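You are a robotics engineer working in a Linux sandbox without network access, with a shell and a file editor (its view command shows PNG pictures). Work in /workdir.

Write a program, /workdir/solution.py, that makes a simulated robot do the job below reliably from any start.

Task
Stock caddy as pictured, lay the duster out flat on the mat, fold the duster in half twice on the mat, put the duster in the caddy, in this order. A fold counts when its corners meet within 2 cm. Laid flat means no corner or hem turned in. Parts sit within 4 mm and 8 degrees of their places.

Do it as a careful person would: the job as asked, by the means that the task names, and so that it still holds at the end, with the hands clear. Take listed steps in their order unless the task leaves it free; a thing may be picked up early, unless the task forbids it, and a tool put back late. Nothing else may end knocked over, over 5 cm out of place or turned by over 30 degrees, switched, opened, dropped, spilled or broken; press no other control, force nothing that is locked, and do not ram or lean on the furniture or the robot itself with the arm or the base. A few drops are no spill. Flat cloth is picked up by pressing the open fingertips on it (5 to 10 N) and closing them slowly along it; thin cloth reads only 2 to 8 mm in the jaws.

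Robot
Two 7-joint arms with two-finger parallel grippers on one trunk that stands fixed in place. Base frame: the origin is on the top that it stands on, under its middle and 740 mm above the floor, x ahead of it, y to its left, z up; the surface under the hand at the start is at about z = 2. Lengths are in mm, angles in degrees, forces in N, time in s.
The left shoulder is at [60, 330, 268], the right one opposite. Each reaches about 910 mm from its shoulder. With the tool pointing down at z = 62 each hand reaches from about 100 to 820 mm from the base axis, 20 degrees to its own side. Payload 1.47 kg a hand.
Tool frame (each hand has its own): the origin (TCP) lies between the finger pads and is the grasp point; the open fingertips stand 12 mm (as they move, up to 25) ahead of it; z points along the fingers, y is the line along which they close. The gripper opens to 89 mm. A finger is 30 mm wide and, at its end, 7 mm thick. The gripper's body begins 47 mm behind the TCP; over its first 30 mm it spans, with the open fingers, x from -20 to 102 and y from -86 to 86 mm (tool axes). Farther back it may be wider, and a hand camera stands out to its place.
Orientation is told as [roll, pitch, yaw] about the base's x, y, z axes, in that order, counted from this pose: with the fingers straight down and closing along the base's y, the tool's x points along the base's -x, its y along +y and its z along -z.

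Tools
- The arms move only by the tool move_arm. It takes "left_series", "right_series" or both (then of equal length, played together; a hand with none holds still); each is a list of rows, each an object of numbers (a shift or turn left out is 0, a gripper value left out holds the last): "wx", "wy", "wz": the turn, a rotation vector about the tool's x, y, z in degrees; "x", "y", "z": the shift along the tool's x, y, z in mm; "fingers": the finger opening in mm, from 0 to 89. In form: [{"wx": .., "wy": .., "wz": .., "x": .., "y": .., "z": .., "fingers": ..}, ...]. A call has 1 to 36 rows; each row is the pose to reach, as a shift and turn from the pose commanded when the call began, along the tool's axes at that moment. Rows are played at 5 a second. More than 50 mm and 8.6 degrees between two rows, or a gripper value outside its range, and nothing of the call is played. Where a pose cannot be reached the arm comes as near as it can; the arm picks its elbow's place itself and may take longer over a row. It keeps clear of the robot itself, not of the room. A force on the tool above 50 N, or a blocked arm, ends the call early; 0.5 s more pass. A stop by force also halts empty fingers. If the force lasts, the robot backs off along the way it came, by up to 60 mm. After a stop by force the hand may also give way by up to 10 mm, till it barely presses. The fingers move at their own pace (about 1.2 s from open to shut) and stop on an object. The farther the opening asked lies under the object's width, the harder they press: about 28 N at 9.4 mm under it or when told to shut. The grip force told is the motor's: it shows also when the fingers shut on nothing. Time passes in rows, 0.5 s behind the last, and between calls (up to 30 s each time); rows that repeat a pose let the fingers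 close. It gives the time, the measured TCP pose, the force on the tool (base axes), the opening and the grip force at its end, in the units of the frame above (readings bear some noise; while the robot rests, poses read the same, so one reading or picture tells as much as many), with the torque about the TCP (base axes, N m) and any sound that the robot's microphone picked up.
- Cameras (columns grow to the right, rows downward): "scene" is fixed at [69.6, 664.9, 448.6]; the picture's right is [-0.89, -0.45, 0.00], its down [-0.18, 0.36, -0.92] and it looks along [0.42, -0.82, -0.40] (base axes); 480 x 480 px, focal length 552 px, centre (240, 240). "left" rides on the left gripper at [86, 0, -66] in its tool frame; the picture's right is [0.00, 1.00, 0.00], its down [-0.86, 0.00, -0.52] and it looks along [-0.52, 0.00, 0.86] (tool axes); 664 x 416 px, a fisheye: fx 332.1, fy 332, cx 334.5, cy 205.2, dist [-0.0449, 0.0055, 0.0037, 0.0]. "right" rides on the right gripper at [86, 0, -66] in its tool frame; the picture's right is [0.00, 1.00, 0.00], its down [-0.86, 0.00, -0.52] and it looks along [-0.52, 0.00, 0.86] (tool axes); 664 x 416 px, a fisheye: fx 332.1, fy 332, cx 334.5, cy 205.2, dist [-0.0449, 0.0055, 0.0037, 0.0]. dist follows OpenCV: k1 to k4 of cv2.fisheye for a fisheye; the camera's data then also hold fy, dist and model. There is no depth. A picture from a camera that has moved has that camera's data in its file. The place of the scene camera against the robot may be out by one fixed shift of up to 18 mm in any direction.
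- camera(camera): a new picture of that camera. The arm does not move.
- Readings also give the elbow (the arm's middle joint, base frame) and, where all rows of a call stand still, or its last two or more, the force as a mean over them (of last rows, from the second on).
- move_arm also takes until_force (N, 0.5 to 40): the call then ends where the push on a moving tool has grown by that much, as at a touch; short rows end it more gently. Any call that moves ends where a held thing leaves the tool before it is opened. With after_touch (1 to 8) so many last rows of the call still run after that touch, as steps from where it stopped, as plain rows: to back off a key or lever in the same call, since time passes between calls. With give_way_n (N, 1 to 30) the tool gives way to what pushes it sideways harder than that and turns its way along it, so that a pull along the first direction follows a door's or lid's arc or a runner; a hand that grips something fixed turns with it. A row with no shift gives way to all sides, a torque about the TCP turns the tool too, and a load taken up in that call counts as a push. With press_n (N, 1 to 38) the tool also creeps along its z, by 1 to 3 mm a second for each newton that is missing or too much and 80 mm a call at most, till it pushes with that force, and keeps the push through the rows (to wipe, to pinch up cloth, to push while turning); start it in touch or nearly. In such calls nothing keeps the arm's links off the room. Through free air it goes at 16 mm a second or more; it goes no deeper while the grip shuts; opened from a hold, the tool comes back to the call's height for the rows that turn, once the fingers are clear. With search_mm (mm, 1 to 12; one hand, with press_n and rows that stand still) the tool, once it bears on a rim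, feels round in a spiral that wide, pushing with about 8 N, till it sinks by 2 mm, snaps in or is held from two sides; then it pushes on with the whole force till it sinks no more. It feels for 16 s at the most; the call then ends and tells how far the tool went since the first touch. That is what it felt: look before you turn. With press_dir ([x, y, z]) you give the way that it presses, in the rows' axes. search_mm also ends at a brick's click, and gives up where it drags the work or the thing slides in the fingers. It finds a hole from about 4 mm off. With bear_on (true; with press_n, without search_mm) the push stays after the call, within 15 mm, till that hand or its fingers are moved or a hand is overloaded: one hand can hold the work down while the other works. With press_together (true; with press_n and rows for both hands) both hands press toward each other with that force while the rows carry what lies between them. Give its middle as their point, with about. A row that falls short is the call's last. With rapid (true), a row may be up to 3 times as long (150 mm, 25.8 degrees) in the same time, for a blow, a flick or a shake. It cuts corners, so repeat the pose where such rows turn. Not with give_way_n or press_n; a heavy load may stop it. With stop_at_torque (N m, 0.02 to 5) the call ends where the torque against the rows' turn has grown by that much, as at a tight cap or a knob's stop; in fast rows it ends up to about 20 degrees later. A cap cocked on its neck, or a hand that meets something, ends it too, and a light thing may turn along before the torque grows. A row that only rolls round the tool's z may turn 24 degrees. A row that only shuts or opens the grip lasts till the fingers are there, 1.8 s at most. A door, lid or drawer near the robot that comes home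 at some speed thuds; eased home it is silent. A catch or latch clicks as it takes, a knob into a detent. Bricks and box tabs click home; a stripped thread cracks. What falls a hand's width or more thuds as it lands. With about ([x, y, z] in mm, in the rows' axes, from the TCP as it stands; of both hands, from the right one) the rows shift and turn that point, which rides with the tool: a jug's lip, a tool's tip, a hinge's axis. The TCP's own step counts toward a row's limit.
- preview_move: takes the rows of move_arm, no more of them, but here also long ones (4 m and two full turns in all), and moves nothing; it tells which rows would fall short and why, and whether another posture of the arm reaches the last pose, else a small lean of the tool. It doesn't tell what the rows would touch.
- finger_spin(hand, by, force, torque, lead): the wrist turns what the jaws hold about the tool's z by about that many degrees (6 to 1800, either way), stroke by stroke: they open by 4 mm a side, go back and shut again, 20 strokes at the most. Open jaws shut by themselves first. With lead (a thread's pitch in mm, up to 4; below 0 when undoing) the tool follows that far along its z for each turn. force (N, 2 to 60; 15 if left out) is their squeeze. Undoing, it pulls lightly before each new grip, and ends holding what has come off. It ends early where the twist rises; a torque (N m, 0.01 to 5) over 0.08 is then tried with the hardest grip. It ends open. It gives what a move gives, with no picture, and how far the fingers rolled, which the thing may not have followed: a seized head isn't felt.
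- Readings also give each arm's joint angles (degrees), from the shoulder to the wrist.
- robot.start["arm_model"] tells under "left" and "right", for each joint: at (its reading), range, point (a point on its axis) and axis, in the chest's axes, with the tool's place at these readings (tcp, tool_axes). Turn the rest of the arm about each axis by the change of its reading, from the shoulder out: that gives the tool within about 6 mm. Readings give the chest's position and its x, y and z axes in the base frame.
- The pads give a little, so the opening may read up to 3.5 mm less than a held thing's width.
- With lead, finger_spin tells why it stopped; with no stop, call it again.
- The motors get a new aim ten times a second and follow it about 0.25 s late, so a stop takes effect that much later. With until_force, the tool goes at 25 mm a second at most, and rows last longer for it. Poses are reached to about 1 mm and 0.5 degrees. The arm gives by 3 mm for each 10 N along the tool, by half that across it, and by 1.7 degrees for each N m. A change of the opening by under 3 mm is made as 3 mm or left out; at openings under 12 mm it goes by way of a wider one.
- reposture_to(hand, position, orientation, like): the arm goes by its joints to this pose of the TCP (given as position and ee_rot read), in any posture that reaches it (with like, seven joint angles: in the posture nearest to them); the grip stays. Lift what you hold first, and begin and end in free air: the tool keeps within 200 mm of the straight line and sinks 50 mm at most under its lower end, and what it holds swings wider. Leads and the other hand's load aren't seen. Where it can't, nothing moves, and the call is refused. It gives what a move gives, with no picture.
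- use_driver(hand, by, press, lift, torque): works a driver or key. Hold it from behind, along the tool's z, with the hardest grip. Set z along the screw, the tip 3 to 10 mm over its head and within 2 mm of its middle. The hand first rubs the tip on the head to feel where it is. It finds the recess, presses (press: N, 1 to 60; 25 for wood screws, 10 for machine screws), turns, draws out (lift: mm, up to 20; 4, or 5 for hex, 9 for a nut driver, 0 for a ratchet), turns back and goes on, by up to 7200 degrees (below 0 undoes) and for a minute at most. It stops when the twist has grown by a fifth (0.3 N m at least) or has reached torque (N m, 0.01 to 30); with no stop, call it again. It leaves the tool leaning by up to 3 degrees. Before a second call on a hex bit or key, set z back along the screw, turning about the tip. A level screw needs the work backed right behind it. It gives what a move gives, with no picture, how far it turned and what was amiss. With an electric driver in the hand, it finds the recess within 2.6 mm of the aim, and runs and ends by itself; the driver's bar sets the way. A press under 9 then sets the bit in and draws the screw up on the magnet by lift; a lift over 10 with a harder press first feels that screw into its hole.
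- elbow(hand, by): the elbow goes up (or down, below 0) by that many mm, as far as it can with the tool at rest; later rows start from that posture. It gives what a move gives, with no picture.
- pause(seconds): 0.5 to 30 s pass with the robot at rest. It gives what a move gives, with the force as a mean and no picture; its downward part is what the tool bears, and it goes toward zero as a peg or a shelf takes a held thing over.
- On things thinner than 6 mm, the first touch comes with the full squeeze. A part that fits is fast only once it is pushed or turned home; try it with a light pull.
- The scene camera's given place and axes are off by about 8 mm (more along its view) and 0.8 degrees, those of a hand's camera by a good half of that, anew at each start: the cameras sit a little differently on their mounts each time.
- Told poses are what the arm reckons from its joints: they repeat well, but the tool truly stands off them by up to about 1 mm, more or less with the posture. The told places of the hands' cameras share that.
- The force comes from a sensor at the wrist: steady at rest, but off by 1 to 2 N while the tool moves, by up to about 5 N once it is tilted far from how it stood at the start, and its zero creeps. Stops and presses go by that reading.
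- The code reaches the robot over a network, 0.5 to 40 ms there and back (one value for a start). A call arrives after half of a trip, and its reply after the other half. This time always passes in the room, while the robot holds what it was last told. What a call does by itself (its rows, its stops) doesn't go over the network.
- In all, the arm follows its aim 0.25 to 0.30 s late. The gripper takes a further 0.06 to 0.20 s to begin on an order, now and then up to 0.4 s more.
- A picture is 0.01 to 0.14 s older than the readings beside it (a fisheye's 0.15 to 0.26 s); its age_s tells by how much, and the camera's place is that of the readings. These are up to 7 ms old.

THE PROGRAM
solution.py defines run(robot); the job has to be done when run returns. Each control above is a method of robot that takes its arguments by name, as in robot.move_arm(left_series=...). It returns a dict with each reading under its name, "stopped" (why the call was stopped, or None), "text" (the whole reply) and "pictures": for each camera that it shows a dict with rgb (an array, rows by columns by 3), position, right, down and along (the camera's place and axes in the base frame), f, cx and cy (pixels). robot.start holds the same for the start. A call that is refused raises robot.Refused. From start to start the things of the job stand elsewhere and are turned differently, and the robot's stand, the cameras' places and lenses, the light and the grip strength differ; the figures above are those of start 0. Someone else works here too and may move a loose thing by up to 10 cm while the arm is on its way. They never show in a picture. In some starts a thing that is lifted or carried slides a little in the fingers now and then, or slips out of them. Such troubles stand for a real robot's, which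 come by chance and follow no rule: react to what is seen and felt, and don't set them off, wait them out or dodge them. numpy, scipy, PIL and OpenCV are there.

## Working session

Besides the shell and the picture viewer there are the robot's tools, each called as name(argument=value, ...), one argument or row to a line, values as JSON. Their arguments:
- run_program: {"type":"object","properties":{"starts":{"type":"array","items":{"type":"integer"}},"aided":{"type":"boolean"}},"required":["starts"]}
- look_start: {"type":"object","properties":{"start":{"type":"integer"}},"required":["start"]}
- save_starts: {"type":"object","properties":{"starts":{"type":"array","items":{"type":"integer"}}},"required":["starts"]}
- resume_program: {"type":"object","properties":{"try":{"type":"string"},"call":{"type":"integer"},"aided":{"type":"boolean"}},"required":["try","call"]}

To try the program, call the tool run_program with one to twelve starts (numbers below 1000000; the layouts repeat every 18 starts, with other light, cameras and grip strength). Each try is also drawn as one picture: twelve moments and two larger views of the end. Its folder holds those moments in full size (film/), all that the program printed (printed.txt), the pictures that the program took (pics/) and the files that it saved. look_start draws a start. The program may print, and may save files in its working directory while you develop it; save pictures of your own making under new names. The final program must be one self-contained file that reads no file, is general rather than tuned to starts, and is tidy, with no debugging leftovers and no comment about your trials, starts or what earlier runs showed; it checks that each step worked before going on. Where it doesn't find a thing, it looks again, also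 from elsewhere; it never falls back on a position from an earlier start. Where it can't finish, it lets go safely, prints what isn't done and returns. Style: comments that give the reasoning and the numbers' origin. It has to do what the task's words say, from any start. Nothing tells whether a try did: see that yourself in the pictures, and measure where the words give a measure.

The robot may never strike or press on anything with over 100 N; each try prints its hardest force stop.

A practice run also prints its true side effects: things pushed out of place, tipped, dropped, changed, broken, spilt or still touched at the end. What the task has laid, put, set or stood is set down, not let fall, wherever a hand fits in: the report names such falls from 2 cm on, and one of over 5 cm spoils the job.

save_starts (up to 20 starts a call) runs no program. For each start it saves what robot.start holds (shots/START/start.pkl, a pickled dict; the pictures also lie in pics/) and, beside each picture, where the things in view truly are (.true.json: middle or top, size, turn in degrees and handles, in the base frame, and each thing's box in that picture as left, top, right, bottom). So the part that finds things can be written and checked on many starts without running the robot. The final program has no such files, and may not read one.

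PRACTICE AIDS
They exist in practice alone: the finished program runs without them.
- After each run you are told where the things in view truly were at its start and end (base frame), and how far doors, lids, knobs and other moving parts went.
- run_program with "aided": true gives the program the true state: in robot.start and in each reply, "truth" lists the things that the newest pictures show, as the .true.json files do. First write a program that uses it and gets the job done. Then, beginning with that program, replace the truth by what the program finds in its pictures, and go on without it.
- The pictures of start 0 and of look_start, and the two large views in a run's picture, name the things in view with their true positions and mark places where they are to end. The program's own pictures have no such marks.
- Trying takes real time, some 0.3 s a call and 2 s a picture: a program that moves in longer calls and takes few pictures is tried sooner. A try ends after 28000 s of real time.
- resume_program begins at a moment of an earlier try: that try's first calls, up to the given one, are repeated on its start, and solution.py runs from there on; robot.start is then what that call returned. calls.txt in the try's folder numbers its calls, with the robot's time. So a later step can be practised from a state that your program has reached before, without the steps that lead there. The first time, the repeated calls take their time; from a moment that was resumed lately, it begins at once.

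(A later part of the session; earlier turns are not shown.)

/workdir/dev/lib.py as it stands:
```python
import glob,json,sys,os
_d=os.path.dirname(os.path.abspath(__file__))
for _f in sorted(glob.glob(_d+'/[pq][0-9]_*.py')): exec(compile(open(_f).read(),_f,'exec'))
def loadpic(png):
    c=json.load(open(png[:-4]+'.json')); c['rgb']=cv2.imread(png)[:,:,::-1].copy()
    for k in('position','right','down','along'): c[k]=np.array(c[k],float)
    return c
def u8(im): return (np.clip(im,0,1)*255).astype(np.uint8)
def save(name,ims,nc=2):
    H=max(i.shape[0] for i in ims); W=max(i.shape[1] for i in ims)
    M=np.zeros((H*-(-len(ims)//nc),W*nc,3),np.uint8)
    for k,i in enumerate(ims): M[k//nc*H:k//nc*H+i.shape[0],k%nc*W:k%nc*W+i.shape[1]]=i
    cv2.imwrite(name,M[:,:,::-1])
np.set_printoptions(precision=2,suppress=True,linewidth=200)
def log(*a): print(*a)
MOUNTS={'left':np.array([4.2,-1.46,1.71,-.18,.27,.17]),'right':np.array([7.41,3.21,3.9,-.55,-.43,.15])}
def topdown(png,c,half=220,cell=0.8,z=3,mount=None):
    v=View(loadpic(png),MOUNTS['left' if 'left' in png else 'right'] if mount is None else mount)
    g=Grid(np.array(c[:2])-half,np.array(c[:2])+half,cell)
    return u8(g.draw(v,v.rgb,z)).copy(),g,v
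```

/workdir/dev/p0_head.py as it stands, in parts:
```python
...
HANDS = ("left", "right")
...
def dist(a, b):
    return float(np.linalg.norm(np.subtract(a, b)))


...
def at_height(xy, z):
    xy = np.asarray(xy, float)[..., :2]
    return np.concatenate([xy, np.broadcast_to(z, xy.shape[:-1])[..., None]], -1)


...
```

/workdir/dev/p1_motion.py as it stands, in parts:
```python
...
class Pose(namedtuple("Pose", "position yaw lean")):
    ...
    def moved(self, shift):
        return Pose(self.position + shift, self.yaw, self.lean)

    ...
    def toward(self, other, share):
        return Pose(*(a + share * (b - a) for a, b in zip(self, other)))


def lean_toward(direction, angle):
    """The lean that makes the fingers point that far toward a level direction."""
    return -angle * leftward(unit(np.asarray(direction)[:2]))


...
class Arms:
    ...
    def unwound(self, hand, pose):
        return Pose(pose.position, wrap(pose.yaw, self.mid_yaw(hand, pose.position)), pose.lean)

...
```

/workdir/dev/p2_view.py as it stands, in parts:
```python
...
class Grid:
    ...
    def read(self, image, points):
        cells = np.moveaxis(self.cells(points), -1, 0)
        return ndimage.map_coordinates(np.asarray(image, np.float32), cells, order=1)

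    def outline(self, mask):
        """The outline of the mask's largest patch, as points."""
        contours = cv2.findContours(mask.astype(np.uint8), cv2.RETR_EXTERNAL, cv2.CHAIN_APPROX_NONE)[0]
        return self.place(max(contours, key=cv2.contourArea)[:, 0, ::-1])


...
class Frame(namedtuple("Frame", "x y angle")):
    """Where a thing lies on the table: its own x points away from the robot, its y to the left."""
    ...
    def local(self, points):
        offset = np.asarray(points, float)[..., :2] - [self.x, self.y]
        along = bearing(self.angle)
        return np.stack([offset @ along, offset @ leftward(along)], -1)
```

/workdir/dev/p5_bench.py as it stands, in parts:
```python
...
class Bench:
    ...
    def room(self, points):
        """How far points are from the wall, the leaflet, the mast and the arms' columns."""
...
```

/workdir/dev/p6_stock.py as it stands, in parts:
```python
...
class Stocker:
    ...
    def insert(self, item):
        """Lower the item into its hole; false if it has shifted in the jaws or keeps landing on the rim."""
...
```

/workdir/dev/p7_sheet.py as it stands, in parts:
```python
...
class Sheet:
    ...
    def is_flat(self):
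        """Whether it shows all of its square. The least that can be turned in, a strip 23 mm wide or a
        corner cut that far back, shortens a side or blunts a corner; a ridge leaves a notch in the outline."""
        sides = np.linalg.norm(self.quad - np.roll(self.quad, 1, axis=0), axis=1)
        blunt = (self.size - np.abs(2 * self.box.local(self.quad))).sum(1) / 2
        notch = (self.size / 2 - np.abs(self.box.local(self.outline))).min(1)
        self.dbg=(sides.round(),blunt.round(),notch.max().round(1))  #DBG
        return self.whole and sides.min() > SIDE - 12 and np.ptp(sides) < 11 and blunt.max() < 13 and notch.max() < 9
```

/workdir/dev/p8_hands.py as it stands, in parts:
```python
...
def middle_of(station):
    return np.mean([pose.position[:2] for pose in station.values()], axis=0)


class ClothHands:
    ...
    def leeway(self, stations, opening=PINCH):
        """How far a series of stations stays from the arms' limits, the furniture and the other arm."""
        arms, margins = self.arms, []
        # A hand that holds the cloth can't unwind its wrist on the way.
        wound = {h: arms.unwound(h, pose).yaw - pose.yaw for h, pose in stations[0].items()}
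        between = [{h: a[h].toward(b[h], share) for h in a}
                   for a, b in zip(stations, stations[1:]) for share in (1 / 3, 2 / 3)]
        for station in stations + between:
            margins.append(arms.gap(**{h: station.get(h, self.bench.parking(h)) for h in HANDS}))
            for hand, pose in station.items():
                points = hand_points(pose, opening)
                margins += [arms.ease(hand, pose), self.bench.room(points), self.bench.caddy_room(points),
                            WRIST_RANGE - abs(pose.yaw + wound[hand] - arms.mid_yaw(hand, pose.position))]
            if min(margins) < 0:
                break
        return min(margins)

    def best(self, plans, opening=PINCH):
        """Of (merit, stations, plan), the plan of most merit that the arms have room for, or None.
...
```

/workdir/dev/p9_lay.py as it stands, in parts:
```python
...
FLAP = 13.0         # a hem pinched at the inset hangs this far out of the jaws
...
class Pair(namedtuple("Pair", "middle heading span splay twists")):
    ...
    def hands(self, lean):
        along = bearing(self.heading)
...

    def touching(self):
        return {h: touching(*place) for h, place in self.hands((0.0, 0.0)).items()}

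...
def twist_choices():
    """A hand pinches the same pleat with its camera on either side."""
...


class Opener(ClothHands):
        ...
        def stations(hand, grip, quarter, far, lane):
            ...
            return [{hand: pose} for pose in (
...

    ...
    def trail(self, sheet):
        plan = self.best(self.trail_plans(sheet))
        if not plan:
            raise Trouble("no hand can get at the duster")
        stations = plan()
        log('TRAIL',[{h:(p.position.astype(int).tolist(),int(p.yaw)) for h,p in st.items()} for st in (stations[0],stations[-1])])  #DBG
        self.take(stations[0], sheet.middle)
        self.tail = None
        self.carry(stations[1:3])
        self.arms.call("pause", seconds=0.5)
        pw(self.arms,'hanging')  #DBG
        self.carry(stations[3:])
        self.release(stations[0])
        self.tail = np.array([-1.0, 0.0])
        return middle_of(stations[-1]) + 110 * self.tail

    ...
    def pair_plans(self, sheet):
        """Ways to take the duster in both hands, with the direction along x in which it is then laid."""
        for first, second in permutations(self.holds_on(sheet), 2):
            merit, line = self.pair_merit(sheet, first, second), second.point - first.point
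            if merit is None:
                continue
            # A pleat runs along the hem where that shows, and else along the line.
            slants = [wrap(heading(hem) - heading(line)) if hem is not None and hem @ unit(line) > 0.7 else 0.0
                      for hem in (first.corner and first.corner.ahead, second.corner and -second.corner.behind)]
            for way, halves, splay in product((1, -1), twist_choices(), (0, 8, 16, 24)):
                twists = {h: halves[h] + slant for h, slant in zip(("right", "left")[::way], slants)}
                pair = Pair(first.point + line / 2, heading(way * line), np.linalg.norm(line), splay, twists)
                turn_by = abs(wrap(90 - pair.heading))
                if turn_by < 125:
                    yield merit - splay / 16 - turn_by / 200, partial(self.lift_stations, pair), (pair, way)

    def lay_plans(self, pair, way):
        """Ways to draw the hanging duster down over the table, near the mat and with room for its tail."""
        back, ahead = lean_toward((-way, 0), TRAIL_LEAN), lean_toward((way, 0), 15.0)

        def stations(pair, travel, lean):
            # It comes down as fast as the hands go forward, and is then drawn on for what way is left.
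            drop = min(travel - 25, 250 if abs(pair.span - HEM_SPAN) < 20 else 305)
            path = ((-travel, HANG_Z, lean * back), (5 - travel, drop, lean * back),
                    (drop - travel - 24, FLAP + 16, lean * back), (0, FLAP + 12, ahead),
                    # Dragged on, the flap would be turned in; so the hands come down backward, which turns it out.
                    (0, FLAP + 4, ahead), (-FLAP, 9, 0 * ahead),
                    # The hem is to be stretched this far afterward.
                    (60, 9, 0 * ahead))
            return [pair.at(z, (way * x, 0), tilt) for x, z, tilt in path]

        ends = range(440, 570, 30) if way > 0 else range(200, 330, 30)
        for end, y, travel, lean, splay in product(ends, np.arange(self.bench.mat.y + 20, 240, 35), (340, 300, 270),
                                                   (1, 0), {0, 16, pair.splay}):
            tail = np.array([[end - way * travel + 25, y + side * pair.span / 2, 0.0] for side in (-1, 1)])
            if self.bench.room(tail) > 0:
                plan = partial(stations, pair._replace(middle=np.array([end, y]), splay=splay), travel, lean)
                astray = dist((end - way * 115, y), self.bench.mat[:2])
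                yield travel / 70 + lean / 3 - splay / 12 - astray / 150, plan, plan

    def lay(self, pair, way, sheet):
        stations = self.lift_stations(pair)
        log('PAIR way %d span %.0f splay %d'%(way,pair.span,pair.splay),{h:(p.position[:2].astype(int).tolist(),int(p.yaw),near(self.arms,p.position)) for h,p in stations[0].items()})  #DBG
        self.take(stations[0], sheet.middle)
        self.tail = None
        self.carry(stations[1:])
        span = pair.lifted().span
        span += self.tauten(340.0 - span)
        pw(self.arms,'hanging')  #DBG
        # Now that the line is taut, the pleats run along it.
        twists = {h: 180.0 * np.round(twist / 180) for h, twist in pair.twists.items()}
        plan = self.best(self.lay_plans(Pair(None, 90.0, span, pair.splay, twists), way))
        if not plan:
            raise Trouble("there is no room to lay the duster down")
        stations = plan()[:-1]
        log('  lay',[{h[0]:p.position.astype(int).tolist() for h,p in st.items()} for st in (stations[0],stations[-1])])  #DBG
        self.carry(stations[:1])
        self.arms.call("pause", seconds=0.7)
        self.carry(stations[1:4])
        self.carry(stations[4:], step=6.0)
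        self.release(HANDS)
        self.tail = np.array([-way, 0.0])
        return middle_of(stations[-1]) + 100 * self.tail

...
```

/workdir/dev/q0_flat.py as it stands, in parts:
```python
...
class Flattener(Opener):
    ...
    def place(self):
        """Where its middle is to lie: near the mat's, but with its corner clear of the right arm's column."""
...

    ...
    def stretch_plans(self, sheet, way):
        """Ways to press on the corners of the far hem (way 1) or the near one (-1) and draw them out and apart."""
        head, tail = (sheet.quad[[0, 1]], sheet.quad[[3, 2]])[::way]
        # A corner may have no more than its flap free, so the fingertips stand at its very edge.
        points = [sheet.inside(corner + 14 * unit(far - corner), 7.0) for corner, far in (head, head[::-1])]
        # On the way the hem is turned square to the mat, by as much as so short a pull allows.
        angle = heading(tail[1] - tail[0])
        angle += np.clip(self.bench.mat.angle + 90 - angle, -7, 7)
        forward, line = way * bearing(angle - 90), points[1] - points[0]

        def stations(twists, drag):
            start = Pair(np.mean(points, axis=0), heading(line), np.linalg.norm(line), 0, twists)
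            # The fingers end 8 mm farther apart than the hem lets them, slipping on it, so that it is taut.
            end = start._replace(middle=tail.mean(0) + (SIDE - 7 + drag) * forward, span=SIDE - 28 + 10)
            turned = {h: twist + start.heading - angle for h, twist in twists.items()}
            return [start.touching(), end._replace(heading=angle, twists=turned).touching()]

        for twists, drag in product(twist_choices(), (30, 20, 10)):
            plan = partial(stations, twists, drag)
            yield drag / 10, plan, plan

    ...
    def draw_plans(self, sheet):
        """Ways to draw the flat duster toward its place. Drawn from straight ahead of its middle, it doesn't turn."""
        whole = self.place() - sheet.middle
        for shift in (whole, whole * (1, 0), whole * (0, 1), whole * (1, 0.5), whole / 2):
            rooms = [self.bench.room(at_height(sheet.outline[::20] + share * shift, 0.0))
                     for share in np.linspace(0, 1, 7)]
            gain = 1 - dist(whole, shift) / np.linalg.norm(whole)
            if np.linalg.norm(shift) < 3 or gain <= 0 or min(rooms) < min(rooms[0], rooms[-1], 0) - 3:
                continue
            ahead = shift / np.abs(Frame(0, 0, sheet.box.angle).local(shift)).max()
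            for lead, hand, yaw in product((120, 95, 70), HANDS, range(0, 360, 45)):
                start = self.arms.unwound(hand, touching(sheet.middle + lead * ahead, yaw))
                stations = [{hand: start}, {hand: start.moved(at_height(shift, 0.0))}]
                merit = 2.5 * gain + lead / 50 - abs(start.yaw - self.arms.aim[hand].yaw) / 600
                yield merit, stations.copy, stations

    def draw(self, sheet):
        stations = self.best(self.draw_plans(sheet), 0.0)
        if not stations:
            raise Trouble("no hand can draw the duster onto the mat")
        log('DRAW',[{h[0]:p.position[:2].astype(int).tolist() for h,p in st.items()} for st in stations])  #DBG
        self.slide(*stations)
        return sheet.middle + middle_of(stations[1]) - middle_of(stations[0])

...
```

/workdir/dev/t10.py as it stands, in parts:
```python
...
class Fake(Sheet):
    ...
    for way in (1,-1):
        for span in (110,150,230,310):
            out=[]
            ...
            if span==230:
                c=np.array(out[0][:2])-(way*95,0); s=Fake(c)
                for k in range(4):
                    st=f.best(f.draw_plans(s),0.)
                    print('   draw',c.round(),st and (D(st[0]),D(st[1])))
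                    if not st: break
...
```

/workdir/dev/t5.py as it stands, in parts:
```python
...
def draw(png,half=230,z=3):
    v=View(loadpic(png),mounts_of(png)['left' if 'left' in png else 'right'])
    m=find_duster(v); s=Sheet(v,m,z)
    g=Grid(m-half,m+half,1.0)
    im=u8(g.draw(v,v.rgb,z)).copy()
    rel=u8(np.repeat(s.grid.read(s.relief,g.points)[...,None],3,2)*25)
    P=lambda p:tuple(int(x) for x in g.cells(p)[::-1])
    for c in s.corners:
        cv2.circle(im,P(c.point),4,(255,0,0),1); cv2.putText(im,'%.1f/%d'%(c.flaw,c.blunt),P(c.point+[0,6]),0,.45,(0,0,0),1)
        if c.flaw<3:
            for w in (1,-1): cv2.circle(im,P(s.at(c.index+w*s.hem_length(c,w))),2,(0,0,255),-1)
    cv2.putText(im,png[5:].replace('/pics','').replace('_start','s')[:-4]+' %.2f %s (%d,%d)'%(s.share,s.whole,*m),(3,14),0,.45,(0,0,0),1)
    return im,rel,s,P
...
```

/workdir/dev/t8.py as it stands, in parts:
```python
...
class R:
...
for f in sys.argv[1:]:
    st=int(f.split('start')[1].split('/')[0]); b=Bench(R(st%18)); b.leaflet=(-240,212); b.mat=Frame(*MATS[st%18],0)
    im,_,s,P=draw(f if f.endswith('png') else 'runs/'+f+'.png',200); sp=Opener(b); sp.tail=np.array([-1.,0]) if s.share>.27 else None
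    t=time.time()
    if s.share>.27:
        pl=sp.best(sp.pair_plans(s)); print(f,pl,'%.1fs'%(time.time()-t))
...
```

```bash
cd /workdir; python3 - <<'E'
def sub(f,a,b,n=1):
    s=open(f).read(); assert s.count(a)>=1,(f,a); open(f,'w').write(s.replace(a,b,n))
f='dev/p9_lay.py'
sub(f,'''(-FLAP, 9, 0 * ahead),
                    # The hem is to be stretched this far afterward.
                    (60, 9, 0 * ahead))''','''(-FLAP, 9, 0 * ahead))''')
s=open(f).read(); a=s.index('        ends = range(440'); b=s.index('                plan = partial(stations, pair._replace(middle')
s=s[:a]+'''        ends = range(460, 560, 30) if way > 0 else range(200, 330, 30)
        for end, y, travel, lean, splay in product(ends, np.arange(self.bench.mat.y + 20, 290, 35), (340, 310, 285),
                                                   (1, 0), {0, 16, pair.splay}):
            # The tail needs room, and so does the stretching of the hem afterward.
            area = [(end + way * x, y + side * pair.span / 2, 0.0) for x in (25 - travel, 75) for side in (-1, 1)]
            if self.bench.room(np.array(area)) > 0:
'''+s[b:]
s=s.replace("stations = plan()[:-1]","stations = plan()")
s=s.replace('''                    yield merit - splay / 16 - turn_by / 200, partial(self.lift_stations, pair), (pair, way)''','''                    # A camera between the hands leaves fewer ways to lay the cloth down.
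                    cramped = 0.3 * ((halves["left"] == 0) + (halves["right"] != 0))
                    yield merit - splay / 16 - turn_by / 200 - cramped, partial(self.lift_stations, pair), (pair, way)''')
s=s.replace('''    def touching(self):
        return {h: touching(*place) for h, place in self.hands((0.0, 0.0)).items()}''','''    def touching(self, lean=(0.0, 0.0)):
        return {h: touching(*place) for h, place in self.hands(lean).items()}''')
open(f,'w').write(s)
f='dev/q0_flat.py'
sub(f,'def stations(twists, drag):','def stations(twists, drag, lean):')
sub(f,'[start.touching(), end._replace(heading=angle, twists=turned).touching()]','[pair.touching(lean_toward(forward, lean)) for pair in (start, end._replace(heading=angle, twists=turned))]')
sub(f,'''        for twists, drag in product(twist_choices(), (30, 20, 10)):
            plan = partial(stations, twists, drag)
            yield drag / 10, plan, plan''','''        for twists, drag, lean in product(twist_choices(), (30, 20, 10), (0, 15)):
            plan = partial(stations, twists, drag, lean)
            yield drag / 10 - lean / 20, plan, plan''')
f='dev/t10.py'
sub(f,'c=np.array(out[0][:2])-(way*95,0); s=Fake(c)',"c=np.array(out[2][:2])-(way*95,0); s=Fake(c); print('   stretch',[(pl:=f.best(f.stretch_plans(s,w),0.)) and pl.args[1:] for w in (1,-1)])")
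E
python3 dev/t10.py 2>&1 | sed 's/np.float64//g' | cut -c1-220
```

```text
MAT (347, -150)
 lay 1 110 None None (460, -130, 16, 285, 1, '1.2s') None
 lay 1 150 (460, -95, 16, 285, 1, '0.2s') None (460, -130, 0, 285, 1, '0.5s') (460, 80, 16, 285, 1, '0.5s')
 lay 1 230 (460, -60, 0, 285, 1, '0.1s') (460, -25, 16, 340, 1, '0.1s') (460, -25, 0, 285, 1, '0.3s') (460, 45, 0, 285, 1, '0.3s')
   stretch [(30, 0), (30, 0)]
   draw [365 -25] ({'l': (354, -145, 28, 0, 0)}, {'l': (344, -262, 28, 0, 0)})
 lay 1 310 (460, -25, 0, 285, 1, '0.1s') (460, 10, 0, 340, 1, '0.1s') (460, -25, 0, 285, 1, '0.1s') (460, 10, 0, 285, 1, '0.2s')
 lay -1 110 None None (260, -25, 16, 285, 1, '1.6s') None
 lay -1 150 (230, -25, 16, 310, 0, '0.4s') None (230, -25, 0, 310, 0, '0.6s') (200, 10, 16, 340, 0, '0.5s')
 lay -1 230 (200, -25, 0, 340, 1, '0.1s') (260, -25, 16, 285, 0, '0.5s') (200, -25, 0, 340, 1, '0.2s') (200, 10, 0, 340, 1, '0.2s')
   stretch [(30, 0), (30, 15)]
   draw [295 -25] ({'l': (356, -145, 28, 0, 0)}, {'l': (416, -262, 28, 0, 0)})
 lay -1 310 (230, -25, 0, 310, 0, '0.2s') (230, -25, 0, 310, 0, '0.2s') (230, -25, 0, 310, 0, '0.2s') (230, -25, 0, 310, 0, '0.2s')
 stretch [True, True]
 fold1 {'l': (355, -23, 28, 270, 0), 'r': (355, -261, 28, 270, 0)} {'l': (295, -23, 175, 270, 19), 'r': (295, -261, 175, 270, 19)} {'l': (460, -23, 34, 270, 19), 'r': (460, -261, 34, 270, 19)} 19
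 fold2 {'r': (380, -142, 28, -180, 0)} {'r': (323, -46, 213, -180, 0)} {'r': (323, -209, 40, -180, 0)} 80
 stow ((-1, 0, 0, 0, 10), {'r': (264, -381, 215, -180, 0)}, {'r': (264, -544, 42, -180, 0)}, '12')
MAT (347, -250)
 lay 1 110 None None (460, -160, 16, 285, 1, '2.3s') None
 lay 1 150 (460, -90, 16, 285, 1, '0.3s') None (460, -160, 0, 285, 1, '1.0s') (490, 50, 16, 310, 1, '0.6s')
 lay 1 230 (460, -90, 0, 285, 1, '0.2s') (460, -20, 16, 340, 1, '0.2s') (460, -20, 0, 285, 1, '0.5s') (490, 85, 0, 310, 1, '0.4s')
   stretch [(30, 0), (30, 0)]
   draw [365 -20] ({'r': (359, -140, 28, -45, 0)}, {'r': (349, -362, 28, -45, 0)})
 lay 1 310 (460, -20, 0, 285, 1, '0.2s') (460, -20, 0, 340, 1, '0.1s') (460, -20, 0, 285, 1, '0.2s') (460, 15, 0, 285, 1, '0.2s')
 lay -1 110 None None (290, 50, 16, 340, 1, '1.8s') None
 lay -1 150 (290, 50, 16, 340, 1, '0.5s') None (320, 50, 0, 340, 1, '0.4s') (290, 50, 16, 340, 1, '0.5s')
 lay -1 230 (200, -20, 0, 340, 1, '0.1s') (260, -230, 16, 285, 0, '0.4s') (200, -20, 0, 340, 1, '0.2s') (200, 15, 0, 340, 1, '0.2s')
   stretch [(30, 0), (30, 15)]
   draw [295 -20] ({'r': (327, -140, 28, -45, 0)}, {'r': (387, -362, 28, -45, 0)})
 lay -1 310 (230, -20, 0, 310, 0, '0.3s') (230, -20, 0, 310, 0, '0.3s') (230, -20, 0, 310, 0, '0.3s') (230, -20, 0, 310, 0, '0.3s')
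 stretch [True, True]
 fold1 {'l': (355, -123, 28, 270, 0), 'r': (355, -361, 28, 270, 0)} {'l': (295, -123, 175, 270, 19), 'r': (295, -361, 175, 270, 19)} {'l': (460, -123, 34, 270, 19), 'r': (460, -361, 34, 270, 19)} 12
 fold2 {'r': (380, -242, 28, -180, 0)} {'r': (323, -146, 213, -180, 0)} {'r': (323, -309, 40, -180, 0)} 54
 stow ((-1, 0, 0, 0, 10), {'r': (264, -481, 215, -180, 0)}, {'r': (264, -644, 42, -180, 0)}, '12')
MAT (297, -200)
 lay 1 110 None None (490, 135, 16, 310, 1, '1.1s') None
 lay 1 150 (460, 100, 16, 285, 1, '0.7s') None (460, 100, 0, 285, 1, '0.8s') (550, 240, 16, 340, 1, '0.4s')
 lay 1 230 (460, 135, 0, 285, 1, '0.5s') (550, 240, 16, 340, 1, '0.3s') (460, 135, 0, 285, 1, '0.5s') (550, 205, 0, 340, 1, '0.1s')
   stretch [None, (30, 15)]
   draw [365 135] ({'r': (365, 15, 28, -44, 0)}, {'r': (365, -310, 28, -44, 0)})
   draw [ 365. -190.] ({'l': (295, -190, 28, 0, 0)}, {'l': (236, -190, 28, 0, 0)})
 lay 1 310 (490, 205, 0, 285, 1, '0.5s') (550, 240, 0, 340, 1, '0.1s') (490, 205, 0, 285, 1, '0.5s') (550, 240, 0, 340, 1, '0.1s')
 lay -1 110 None None (200, -5, 16, 310, 0, '1.2s') None
 lay -1 150 (200, -5, 16, 310, 0, '0.4s') None (200, -5, 0, 310, 0, '0.4s') (200, -5, 16, 310, 0, '0.5s')
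 lay -1 230 (200, -40, 0, 310, 0, '0.1s') (290, 170, 16, 340, 1, '0.4s') (200, -5, 0, 310, 1, '0.1s') (200, -5, 0, 310, 1, '0.2s')
   stretch [(30, 0), (30, 15)]
   draw [295  -5] ({'r': (302, -125, 28, -45, 0)}, {'r': (314, -310, 28, -45, 0)})
 lay -1 310 (200, -5, 0, 310, 0, '0.1s') (200, -5, 0, 310, 0, '0.1s') (200, -5, 0, 310, 0, '0.1s') (200, -5, 0, 310, 0, '0.1s')
 stretch [True, False]
 fold1 {'l': (306, -71, 28, 270, 0), 'r': (306, -309, 28, 270, 0)} {'l': (260, -71, 175, 270, 19), 'r': (260, -309, 175, 270, 19)} {'l': (425, -71, 34, 270, 19), 'r': (425, -309, 34, 270, 19)} 12
 fold2 {'r': (345, -190, 28, -180, 0)} {'r': (273, -56, 213, -180, 0)} {'r': (273, -219, 40, -180, 0)} 30
 stow ((-1, 0, 0, 0, 10), {'r': (214, -431, 215, -180, 0)}, {'r': (214, -594, 42, -180, 0)}, '12')
MAT (297, -250)
 lay 1 110 None None (460, 50, 16, 285, 1, '1.6s') None
 lay 1 150 (460, 50, 16, 285, 1, '0.9s') None (460, 50, 0, 285, 1, '1.0s') (550, 190, 16, 340, 1, '0.5s')
 lay 1 230 (460, 85, 0, 285, 1, '0.7s') (550, 190, 16, 340, 1, '0.3s') (460, 85, 0, 285, 1, '0.6s') (550, 155, 0, 340, 1, '0.1s')
   stretch [None, (30, 15)]
   draw [365  85] ({'r': (365, -35, 28, -44, 0)}, {'r': (365, -362, 28, -44, 0)})
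   draw [ 365. -242.] ({'r': (295, -242, 28, -45, 0)}, {'r': (265, -242, 28, -45, 0)})
   draw [ 335. -242.] ({'l': (265, -242, 28, -45, 0)}, {'l': (250, -242, 28, -45, 0)})
 lay 1 310 (490, 155, 0, 285, 1, '0.5s') (550, 190, 0, 340, 1, '0.1s') (490, 155, 0, 285, 1, '0.5s') (550, 190, 0, 340, 1, '0.1s')
 lay -1 110 None None (290, 50, 16, 340, 1, '1.1s') None
 lay -1 150 (290, 50, 16, 340, 1, '0.3s') None (290, 50, 0, 340, 1, '0.3s') (290, 50, 16, 340, 1, '0.3s')
 lay -1 230 (200, -20, 0, 310, 1, '0.1s') (290, 120, 16, 340, 1, '0.4s') (200, -20, 0, 310, 1, '0.2s') (200, 15, 0, 310, 1, '0.2s')
   stretch [(30, 0), (30, 15)]
   draw [295 -20] ({'r': (300, -140, 28, -45, 0)}, {'r': (310, -362, 28, -45, 0)})
 lay -1 310 (200, 15, 0, 310, 0, '0.4s') (200, 15, 0, 310, 0, '0.3s') (200, 15, 0, 310, 0, '0.3s') (200, 15, 0, 310, 0, '0.3s')
 stretch [True, False]
 fold1 {'l': (305, -123, 28, 90, 0), 'r': (305, -361, 28, 90, 0)} {'l': (215, -123, 175, 90, 19), 'r': (215, -361, 175, 90, 19)} {'l': (380, -123, 34, 90, 19), 'r': (380, -361, 34, 90, 19)} 4
 fold2 {'r': (300, -242, 28, -180, 0)} {'r': (313, -146, 213, -180, 0)} {'r': (313, -309, 40, -180, 0)} 44
 stow ((-1, 0, 0, 0, 10), {'r': (214, -481, 215, -180, 0)}, {'r': (214, -644, 42, -180, 0)}, '12')
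MAT (247, -200)
 lay 1 110 None None (550, 240, 16, 340, 1, '0.8s') None
 lay 1 150 (550, 240, 16, 340, 1, '0.6s') None (550, 205, 0, 340, 1, '0.6s') (550, 240, 16, 340, 1, '0.3s')
 lay 1 230 (550, 275, 0, 340, 1, '0.5s') (550, 275, 16, 340, 1, '0.3s') (550, 275, 0, 340, 1, '0.5s') (550, 205, 0, 340, 1, '0.1s')
   stretch [(20, 15), (30, 0)]
   draw [455 275] None
 lay 1 310 (460, 275, 0, 285, 1, '0.4s') (550, 240, 0, 340, 1, '0.1s') (460, 275, 0, 285, 1, '0.4s') (550, 240, 0, 340, 1, '0.1s')
 lay -1 110 None None (260, 100, 16, 310, 0, '1.0s') None
 lay -1 150 (260, 100, 16, 310, 0, '0.6s') None (260, 100, 0, 340, 1, '0.3s') (260, 100, 16, 310, 0, '0.7s')
 lay -1 230 (260, 170, 0, 340, 1, '0.3s') (230, 275, 16, 340, 1, '0.4s') (260, 170, 0, 340, 1, '0.3s') (260, 170, 0, 340, 1, '0.3s')
   stretch [None, (20, 15)]
   draw [355 170] ({'l': (355, 50, 28, 0, 0)}, {'l': (355, -295, 28, 0, 0)})
   draw [ 355. -175.] ({'l': (285, -175, 28, 0, 0)}, {'l': (202, -175, 28, 0, 0)})
 lay -1 310 (260, 170, 0, 310, 0, '0.5s') (260, 275, 16, 310, 1, '0.5s') (260, 170, 0, 310, 0, '0.5s') (260, 275, 16, 310, 1, '0.5s')
 stretch [True, False]
 fold1 {'l': (272, -56, 28, 90, 0), 'r': (272, -294, 28, 90, 0)} {'l': (210, -56, 175, 90, 19), 'r': (210, -294, 175, 90, 19)} {'l': (375, -56, 34, 90, 19), 'r': (375, -294, 34, 90, 19)} 4
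 fold2 {'r': (295, -175, 28, -179, 0)} {'r': (263, -56, 213, -179, 0)} {'r': (263, -219, 40, -179, 0)} 22
 stow ((-1, 0, 30, 0, 10), {'r': (164, -443, 211, -179, 29)}, {'r': (164, -606, 38, -179, 29)}, '4')
```

```bash
cd /workdir; python3 - <<'E'
def sub(f,a,b,n=1):
    s=open(f).read(); assert s.count(a)>=1,(f,a); open(f,'w').write(s.replace(a,b,n))
f='dev/p9_lay.py'
sub(f,'''            area = [(end + way * x, y + side * pair.span / 2, 0.0) for x in (25 - travel, 75) for side in (-1, 1)]
            if self.bench.room(np.array(area)) > 0:''','''            area = [(end + way * x, y + side * (pair.span / 2 + wider), 0.0)
                    for x, wider in ((25 - travel, 0), (75, 45 * (way > 0))) for side in (-1, 1)]
            if self.bench.room(np.array(area)) > 0:''')
f='dev/p8_hands.py'
sub(f,'''        between = [{h: a[h].toward(b[h], share) for h in a}
                   for a, b in zip(stations, stations[1:]) for share in (1 / 3, 2 / 3)]''','''        between = [{h: a[h].toward(b[h], share) for h in a} for a, b in zip(stations, stations[1:])
                   for share in np.linspace(0, 1, 2 + int(dist(middle_of(a), middle_of(b)) // 25))[1:-1]]''')
f='dev/q0_flat.py'
s=open(f).read(); a=s.index('        whole = self.place() - sheet.middle'); b=s.index('    def draw(self')
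s=s[:a]+'''        def room(shift):
            return self.bench.room(at_height(sheet.outline[::20] + shift, 0.0))

        whole = self.place() - sheet.middle
        least = min(room(0), room(whole), 3) - 3
        for shift in whole * list(product((1, 0.6, 0), (1, 0.6, 0.3, 0))):
            # The way along x counts double: there is more room for it before the duster is beside an arm.
            gain = np.abs(shift) @ (2, 1) / (np.abs(whole) @ (2, 1))
            if gain < 0.15 or min(room(share * shift) for share in np.linspace(0, 1, 9)) < least:
                continue
            ahead = shift / np.abs(Frame(0, 0, sheet.box.angle).local(shift)).max()
            for lead, hand, yaw, lean in product((120, 95, 70), HANDS, range(0, 360, 60), (0, 20)):
                start = touching(sheet.middle + lead * ahead, yaw, lean_toward(self.arms.base["right"] - self.place(), lean))
                start = self.arms.unwound(hand, start)
                stations = [{hand: start}, {hand: start.moved(at_height(shift, 0.0))}]
                merit = 2 * gain + lead / 30 - lean / 60 - abs(start.yaw - self.arms.aim[hand].yaw) / 600
                yield merit, stations.copy, stations

'''+s[b:]
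open(f,'w').write(s)
f='dev/t10.py'
sub(f,'for span in (110,150,230,310)','for span in (230,)')
sub(f,"print('   draw',c.round(),","print('   draw %.1fs'%(time.time()-t),c.round(),")
sub(f,"                    st=f.best(f.draw_plans","                    t=time.time(); st=f.best(f.draw_plans")
E
python3 dev/t10.py 2>&1 | sed 's/np.float64//g' | cut -c1-220 | grep -v fold2
```

```text
MAT (347, -150)
 lay 1 230 (460, -60, 0, 285, 1, '0.1s') (460, -25, 16, 340, 1, '0.1s') (460, -25, 0, 285, 1, '0.3s') (460, 45, 0, 285, 1, '0.3s')
   stretch [(30, 0), (30, 0)]
   draw 0.1s [365 -25] ({'l': (354, -145, 28, 0, 0)}, {'l': (344, -262, 28, 0, 0)})
 lay -1 230 (200, -25, 0, 340, 1, '0.1s') (260, -25, 16, 285, 0, '0.5s') (200, -25, 0, 340, 1, '0.2s') (200, 10, 0, 340, 1, '0.1s')
   stretch [(30, 0), (30, 15)]
   draw 0.1s [295 -25] ({'l': (356, -145, 28, 0, 0)}, {'l': (416, -262, 28, 0, 0)})
 stretch [True, True]
 fold1 {'l': (355, -23, 28, 270, 0), 'r': (355, -261, 28, 270, 0)} {'l': (295, -23, 175, 270, 19), 'r': (295, -261, 175, 270, 19)} {'l': (460, -23, 34, 270, 19), 'r': (460, -261, 34, 270, 19)} 19
 stow ((-1, 0, 0, 0, 10), {'r': (264, -381, 215, -180, 0)}, {'r': (264, -544, 42, -180, 0)}, '12')
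MAT (347, -250)
 lay 1 230 (460, -90, 0, 285, 1, '0.1s') (460, -20, 16, 340, 1, '0.1s') (460, -20, 0, 285, 1, '0.4s') (550, 155, 0, 340, 1, '0.3s')
   stretch [(30, 0), (30, 0)]
   draw 0.1s [365 -20] ({'r': (359, -140, 28, -60, 0)}, {'r': (349, -362, 28, -60, 0)})
 lay -1 230 (200, -20, 0, 340, 1, '0.1s') (260, -230, 16, 285, 0, '0.4s') (200, -20, 0, 340, 1, '0.2s') (200, 15, 0, 340, 1, '0.2s')
   stretch [(30, 0), (30, 15)]
   draw 0.1s [295 -20] ({'r': (327, -140, 28, -60, 0)}, {'r': (387, -362, 28, -60, 0)})
 stretch [True, True]
 fold1 {'l': (355, -123, 28, 270, 0), 'r': (355, -361, 28, 270, 0)} {'l': (295, -123, 175, 270, 19), 'r': (295, -361, 175, 270, 19)} {'l': (460, -123, 34, 270, 19), 'r': (460, -361, 34, 270, 19)} 12
 stow ((-1, 0, 0, 0, 10), {'r': (264, -481, 215, -180, 0)}, {'r': (264, -644, 42, -180, 0)}, '12')
MAT (297, -200)
 lay 1 230 (550, 275, 0, 340, 1, '0.4s') (550, 240, 16, 340, 1, '0.2s') (550, 275, 0, 340, 1, '0.4s') (550, 205, 0, 340, 1, '0.0s')
   stretch [(30, 15), (30, 0)]
   draw 0.0s [455 275] ({'l': (335, 162, 28, 60, 0)}, {'l': (186, 22, 28, 60, 0)})
   draw 0.1s [307. 135.] ({'r': (306, 15, 28, -60, 0)}, {'r': (306, -310, 28, -60, 0)})
 lay -1 230 (200, -40, 0, 310, 0, '0.1s') (290, 205, 16, 340, 1, '0.4s') (200, -5, 0, 310, 1, '0.1s') (200, -5, 0, 310, 1, '0.1s')
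   stretch [(30, 0), (30, 15)]
   draw 0.1s [295  -5] ({'r': (302, -125, 28, -60, 0)}, {'r': (314, -310, 28, -60, 0)})
 stretch [True, False]
 fold1 {'l': (306, -71, 28, 270, 0), 'r': (306, -309, 28, 270, 0)} {'l': (260, -71, 175, 270, 19), 'r': (260, -309, 175, 270, 19)} {'l': (425, -71, 34, 270, 19), 'r': (425, -309, 34, 270, 19)} 12
 stow ((-1, 0, 0, 0, 10), {'r': (214, -431, 215, -180, 0)}, {'r': (214, -594, 42, -180, 0)}, '12')
MAT (297, -250)
 lay 1 230 (490, 155, 0, 285, 1, '0.5s') (550, 190, 16, 340, 1, '0.2s') (490, 155, 0, 285, 1, '0.5s') (550, 155, 0, 340, 1, '0.0s')
   stretch [(30, 0), (30, 15)]
   draw 0.0s [395 155] ({'l': (304, 35, 28, 0, 0)}, {'l': (214, -84, 28, 0, 0)})
   draw 0.1s [305.  36.] ({'r': (304, -84, 28, -60, 0)}, {'r': (305, -362, 28, -60, 0)})
 lay -1 230 (200, -20, 0, 310, 1, '0.1s') (290, 155, 16, 340, 1, '0.4s') (200, -20, 0, 310, 1, '0.2s') (200, 15, 0, 310, 1, '0.2s')
   stretch [(30, 0), (30, 15)]
   draw 0.1s [295 -20] ({'r': (300, -140, 28, -60, 0)}, {'r': (310, -362, 28, -60, 0)})
 stretch [True, False]
 fold1 {'l': (305, -123, 28, 90, 0), 'r': (305, -361, 28, 90, 0)} {'l': (215, -123, 175, 90, 19), 'r': (215, -361, 175, 90, 19)} {'l': (380, -123, 34, 90, 19), 'r': (380, -361, 34, 90, 19)} 4
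 stow ((-1, 0, 0, 0, 10), {'r': (214, -481, 215, -180, 0)}, {'r': (214, -644, 42, -180, 0)}, '12')
MAT (247, -200)
 lay 1 230 (550, 275, 0, 340, 1, '0.4s') (550, 275, 16, 340, 1, '0.2s') (550, 275, 0, 340, 1, '0.4s') (550, 205, 0, 340, 1, '0.0s')
   stretch [(20, 15), (30, 0)]
   draw 0.1s [455 275] ({'l': (335, 186, 28, 180, 0)}, {'l': (152, 51, 28, 180, 0)})
   draw 0.2s [272. 140.] ({'l': (264, 25, 30, 0, 19)}, {'l': (264, -289, 30, 0, 19)})
 lay -1 230 (260, 170, 0, 340, 1, '0.3s') (230, 275, 16, 340, 1, '0.5s') (260, 170, 0, 340, 1, '0.3s') (260, 170, 0, 340, 1, '0.3s')
   stretch [None, (20, 15)]
   draw 0.0s [355 170] ({'l': (258, 50, 28, 60, 0)}, {'l': (175, -53, 28, 60, 0)})
   draw 0.1s [272.  66.] ({'l': (264, -48, 30, 0, 19)}, {'l': (264, -289, 30, 0, 19)})
 stretch [True, False]
 fold1 {'l': (272, -56, 28, 90, 0), 'r': (272, -294, 28, 90, 0)} {'l': (210, -56, 175, 90, 19), 'r': (210, -294, 175, 90, 19)} {'l': (375, -56, 34, 90, 19), 'r': (375, -294, 34, 90, 19)} 4
 stow ((-1, 0, 30, 0, 10), {'r': (164, -443, 211, -179, 29)}, {'r': (164, -606, 38, -179, 29)}, '6')
```

```bash
cd /workdir; python3 - <<'E'
def sub(f,a,b,n=1):
    s=open(f).read(); assert s.count(a)>=1,(f,a); open(f,'w').write(s.replace(a,b,n))
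sub('dev/p9_lay.py','np.arange(self.bench.mat.y + 20, 290, 35)','self.bench.mat.y + np.arange(20, 480, 35)')
s=open('dev/t5.py').read()
s=s.replace("    rel=u8(np.repeat(s.grid.read(s.relief,g.points)[...,None],3,2)*25)\n","    rel=None\n")
a=s.index("        if c.flaw<3:"); b=s.index("    cv2.putText(im,png[5:]")
s=s[:a]+s[b:]
s=s.replace("%(s.share,s.whole,*m)","%(s.share,'FLAT' if s.is_flat() else s.whole,*m)")
open('dev/t5.py','w').write(s)
E
cat > /tmp/a.py <<'E'
import sys; sys.path.insert(0,'dev')
from t5 import *
for f in ['053_start11/pics/417_left','053_start11/pics/374_left','053_start11/pics/403_left','049_start10/pics/286_left','049_start11/pics/302_left','049_start12/pics/291_left']:
    s=draw('runs/'+f+'.png')[2]; print(f,'%.2f'%s.share,s.is_flat(),s.dbg,s.box,s.size)
E
python3 /tmp/a.py; python3 dev/t8.py 049_start6/pics/{184,215,237,253}_left 049_start5/pics/{282,336,364,398}_left 049_start12/pics/{179,211,238}_left 049_start3/pics/154_left 2>&1 | cut -c1-200
```

```text
053_start11/pics/417_left 0.99 True (array([270., 272., 265., 270.]), array([3., 6., 7., 5.]), np.float64(4.1)) Frame(x=391.3033752441406, y=-45.96711730957031, angle=3.1101770401000977) [273.18 276.29]
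053_start11/pics/374_left 0.93 False (array([264., 268., 260., 259.]), array([ 5., 12.,  9., 10.]), np.float64(20.0)) Frame(x=292.5478820800781, y=-49.95008850097656, angle=-7.62939453125e-06) [267.  276.3]
053_start11/pics/403_left 0.90 False (array([251., 268., 239., 270.]), array([ 8., 17.,  7.,  5.]), np.float64(13.3)) Frame(x=349.009521484375, y=-50.20204162597656, angle=0.6902480125427246) [255.66 276.81]
049_start10/pics/286_left 0.94 False (array([262., 258., 263., 263.]), array([ 2., 21.,  1., 15.]), np.float64(13.8)) Frame(x=304.2073059082031, y=-24.952194213867188, angle=-3.0779647827148438) [267.03 275.5 ]
049_start11/pics/302_left 0.89 False (array([250., 269., 238., 269.]), array([ 2., 15.,  6.,  8.]), np.float64(10.0)) Frame(x=373.62860107421875, y=-113.85336303710938, angle=-3.4001541137695312) [253.93 274.15]
049_start12/pics/291_left 0.90 False (array([249., 249., 232., 263.]), array([31.,  3., 37.,  7.]), np.float64(20.8)) Frame(x=397.73638916015625, y=70.85885620117188, angle=0.0) [267. 267.]
Traceback (most recent call last):
  File "/workdir/dev/t8.py", line 14, in <module>
    pl=sp.best(sp.pair_plans(s)); print(f,pl,'%.1fs'%(time.time()-t))
  File "/workdir/dev/p8_hands.py", line 66, in best
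    if merit > most and (room := self.leeway(stations(), opening)) > 0:
                                 ~~~~~~~~~~~^^^^^^^^^^^^^^^^^^^^^
  File "/workdir/dev/p8_hands.py", line 53, in leeway
    margins += [arms.ease(hand, pose), self.bench.room(points), self.bench.caddy_room(points),
                                                                ~~~~~~~~~~~~~~~~~~~~~^^^^^^^^
  File "/workdir/dev/p5_bench.py", line 72, in caddy_room
    walls = np.max([outside(CADDY_MIDDLE, CADDY_SIZE), -outside(TRAY_MIDDLE, TRAY_SIZE), z - CADDY_TOP], axis=0)
                    ~~~~~~~^^^^^^^^^^^^^^^^^^^^^^^^^^
  File "/workdir/dev/p5_bench.py", line 69, in outside
    return (np.abs(self.caddy.local(points) - middle) - np.divide(size, 2)).max(1)
                   ^^^^^^^^^^^^^^^^
AttributeError: 'NoneType' object has no attribute 'local'
```

```bash
cd /workdir; sed -i 's/sides.min() > SIDE - 12 and np.ptp(sides) < 11/sides.min() > SIDE - 15 and np.ptp(sides) < 13/' dev/p7_sheet.py
sed -i "s/b.mat=Frame(\*MATS\[st%18\],0)/b.mat=Frame(*MATS[st%18],0); b.caddy=Frame(b.mat.x+67,b.mat.y-325,0)/; s/np.array(\[-1.,0\]) if s.share>.27 else None/np.array([float(os.environ.get('T',-1)),0])/; s/if s.share>.27:/if True:/" dev/t8.py
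python3 dev/t8.py 049_start6/pics/{184,215,237,253}_left 049_start5/pics/{282,336,364,398}_left 049_start12/pics/{179,211,238}_left 049_start3/pics/154_left 049_start9/pics/165_left 049_start10/pics/226_right 049_start11/pics/206_left 2>&1 | sed 's/np.float64//g' | cut -c1-200
```

```text
049_start6/pics/184_left (Pair(middle=array([463.74,  38.84]), heading=16.58733855692742, span=(196.1631973638276), splay=16, twists={'right': 179.6845424850245, 'left': 160.9488460277122}), 1) 0.1s
049_start6/pics/215_left (Pair(middle=array([ 445.84, -177.39]), heading=69.69155816347806, span=(135.41787178950938), splay=0, twists={'left': 146.1927416163938, 'right': -19.265936342442444}), -1) 0
049_start6/pics/237_left (Pair(middle=array([440.87,  58.13]), heading=3.086489263781074, span=(204.29635336931494), splay=16, twists={'left': 160.87418162787594, 'right': 185.1622836905801}), -1) 0.2
049_start6/pics/253_left (Pair(middle=array([464.41,  58.59]), heading=8.872132992917543, span=(207.4825293850063), splay=8, twists={'right': 180.0, 'left': 165.11072162273584}), 1) 0.1s
049_start5/pics/282_left (Pair(middle=array([384.75,  86.83]), heading=43.16925135197451, span=(154.93547043850222), splay=24, twists={'left': 180.0, 'right': 205.7767650696806}), -1) 0.2s
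049_start5/pics/336_left (Pair(middle=array([448.23,  68.58]), heading=92.2369790634377, span=(128.09761902549164), splay=24, twists={'left': 140.98857584256479, 'right': 33.043753545525306}), -1) 0.2
049_start5/pics/364_left (Pair(middle=array([288.12, 117.11]), heading=82.72499504211075, span=(142.1442928857856), splay=24, twists={'left': 180.0, 'right': 168.86420595190202}), -1) 0.1s
049_start5/pics/398_left (Pair(middle=array([305.41,  78.36]), heading=92.2025981617658, span=(208.153789300123), splay=0, twists={'left': 180.0, 'right': 0.0}), -1) 0.0s
049_start12/pics/179_left (Pair(middle=array([411.68,  95.01]), heading=123.8869594640517, span=(161.4187101918486), splay=0, twists={'left': 180.0, 'right': -10.135582899633619}), -1) 0.1s
049_start12/pics/211_left (Pair(middle=array([ 364.28, -226.9 ]), heading=87.44710185282825, span=(157.15597347857954), splay=0, twists={'left': 196.13141081162266, 'right': -23.341623182634635}), -1)
049_start12/pics/238_left (Pair(middle=array([339.23, 183.44]), heading=120.81991805722912, span=(204.9414550548522), splay=0, twists={'right': 0.0, 'left': 180.0}), 1) 0.1s
049_start3/pics/154_left (Pair(middle=array([380.95,  71.1 ]), heading=72.37198063218037, span=(112.27199116431488), splay=16, twists={'left': 177.2607753490192, 'right': 14.485240296533334}), -1) 0.0
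049_start9/pics/165_left (Pair(middle=array([345.46, 108.34]), heading=102.58769338164879, span=(105.53672346628922), splay=16, twists={'left': 180.0, 'right': -8.422451789796014}), -1) 0.1s
049_start10/pics/226_right (Pair(middle=array([369.36, 218.17]), heading=161.91655461695134, span=(154.63828762631846), splay=8, twists={'right': 8.650694068624915, 'left': 158.4148134937619}), 1) 0.2
049_start11/pics/206_left (Pair(middle=array([384.47, 149.83]), heading=78.58901687323461, span=(111.19802156513397), splay=16, twists={'left': 173.88934598817121, 'right': 0.0}), -1) 0.2s
```

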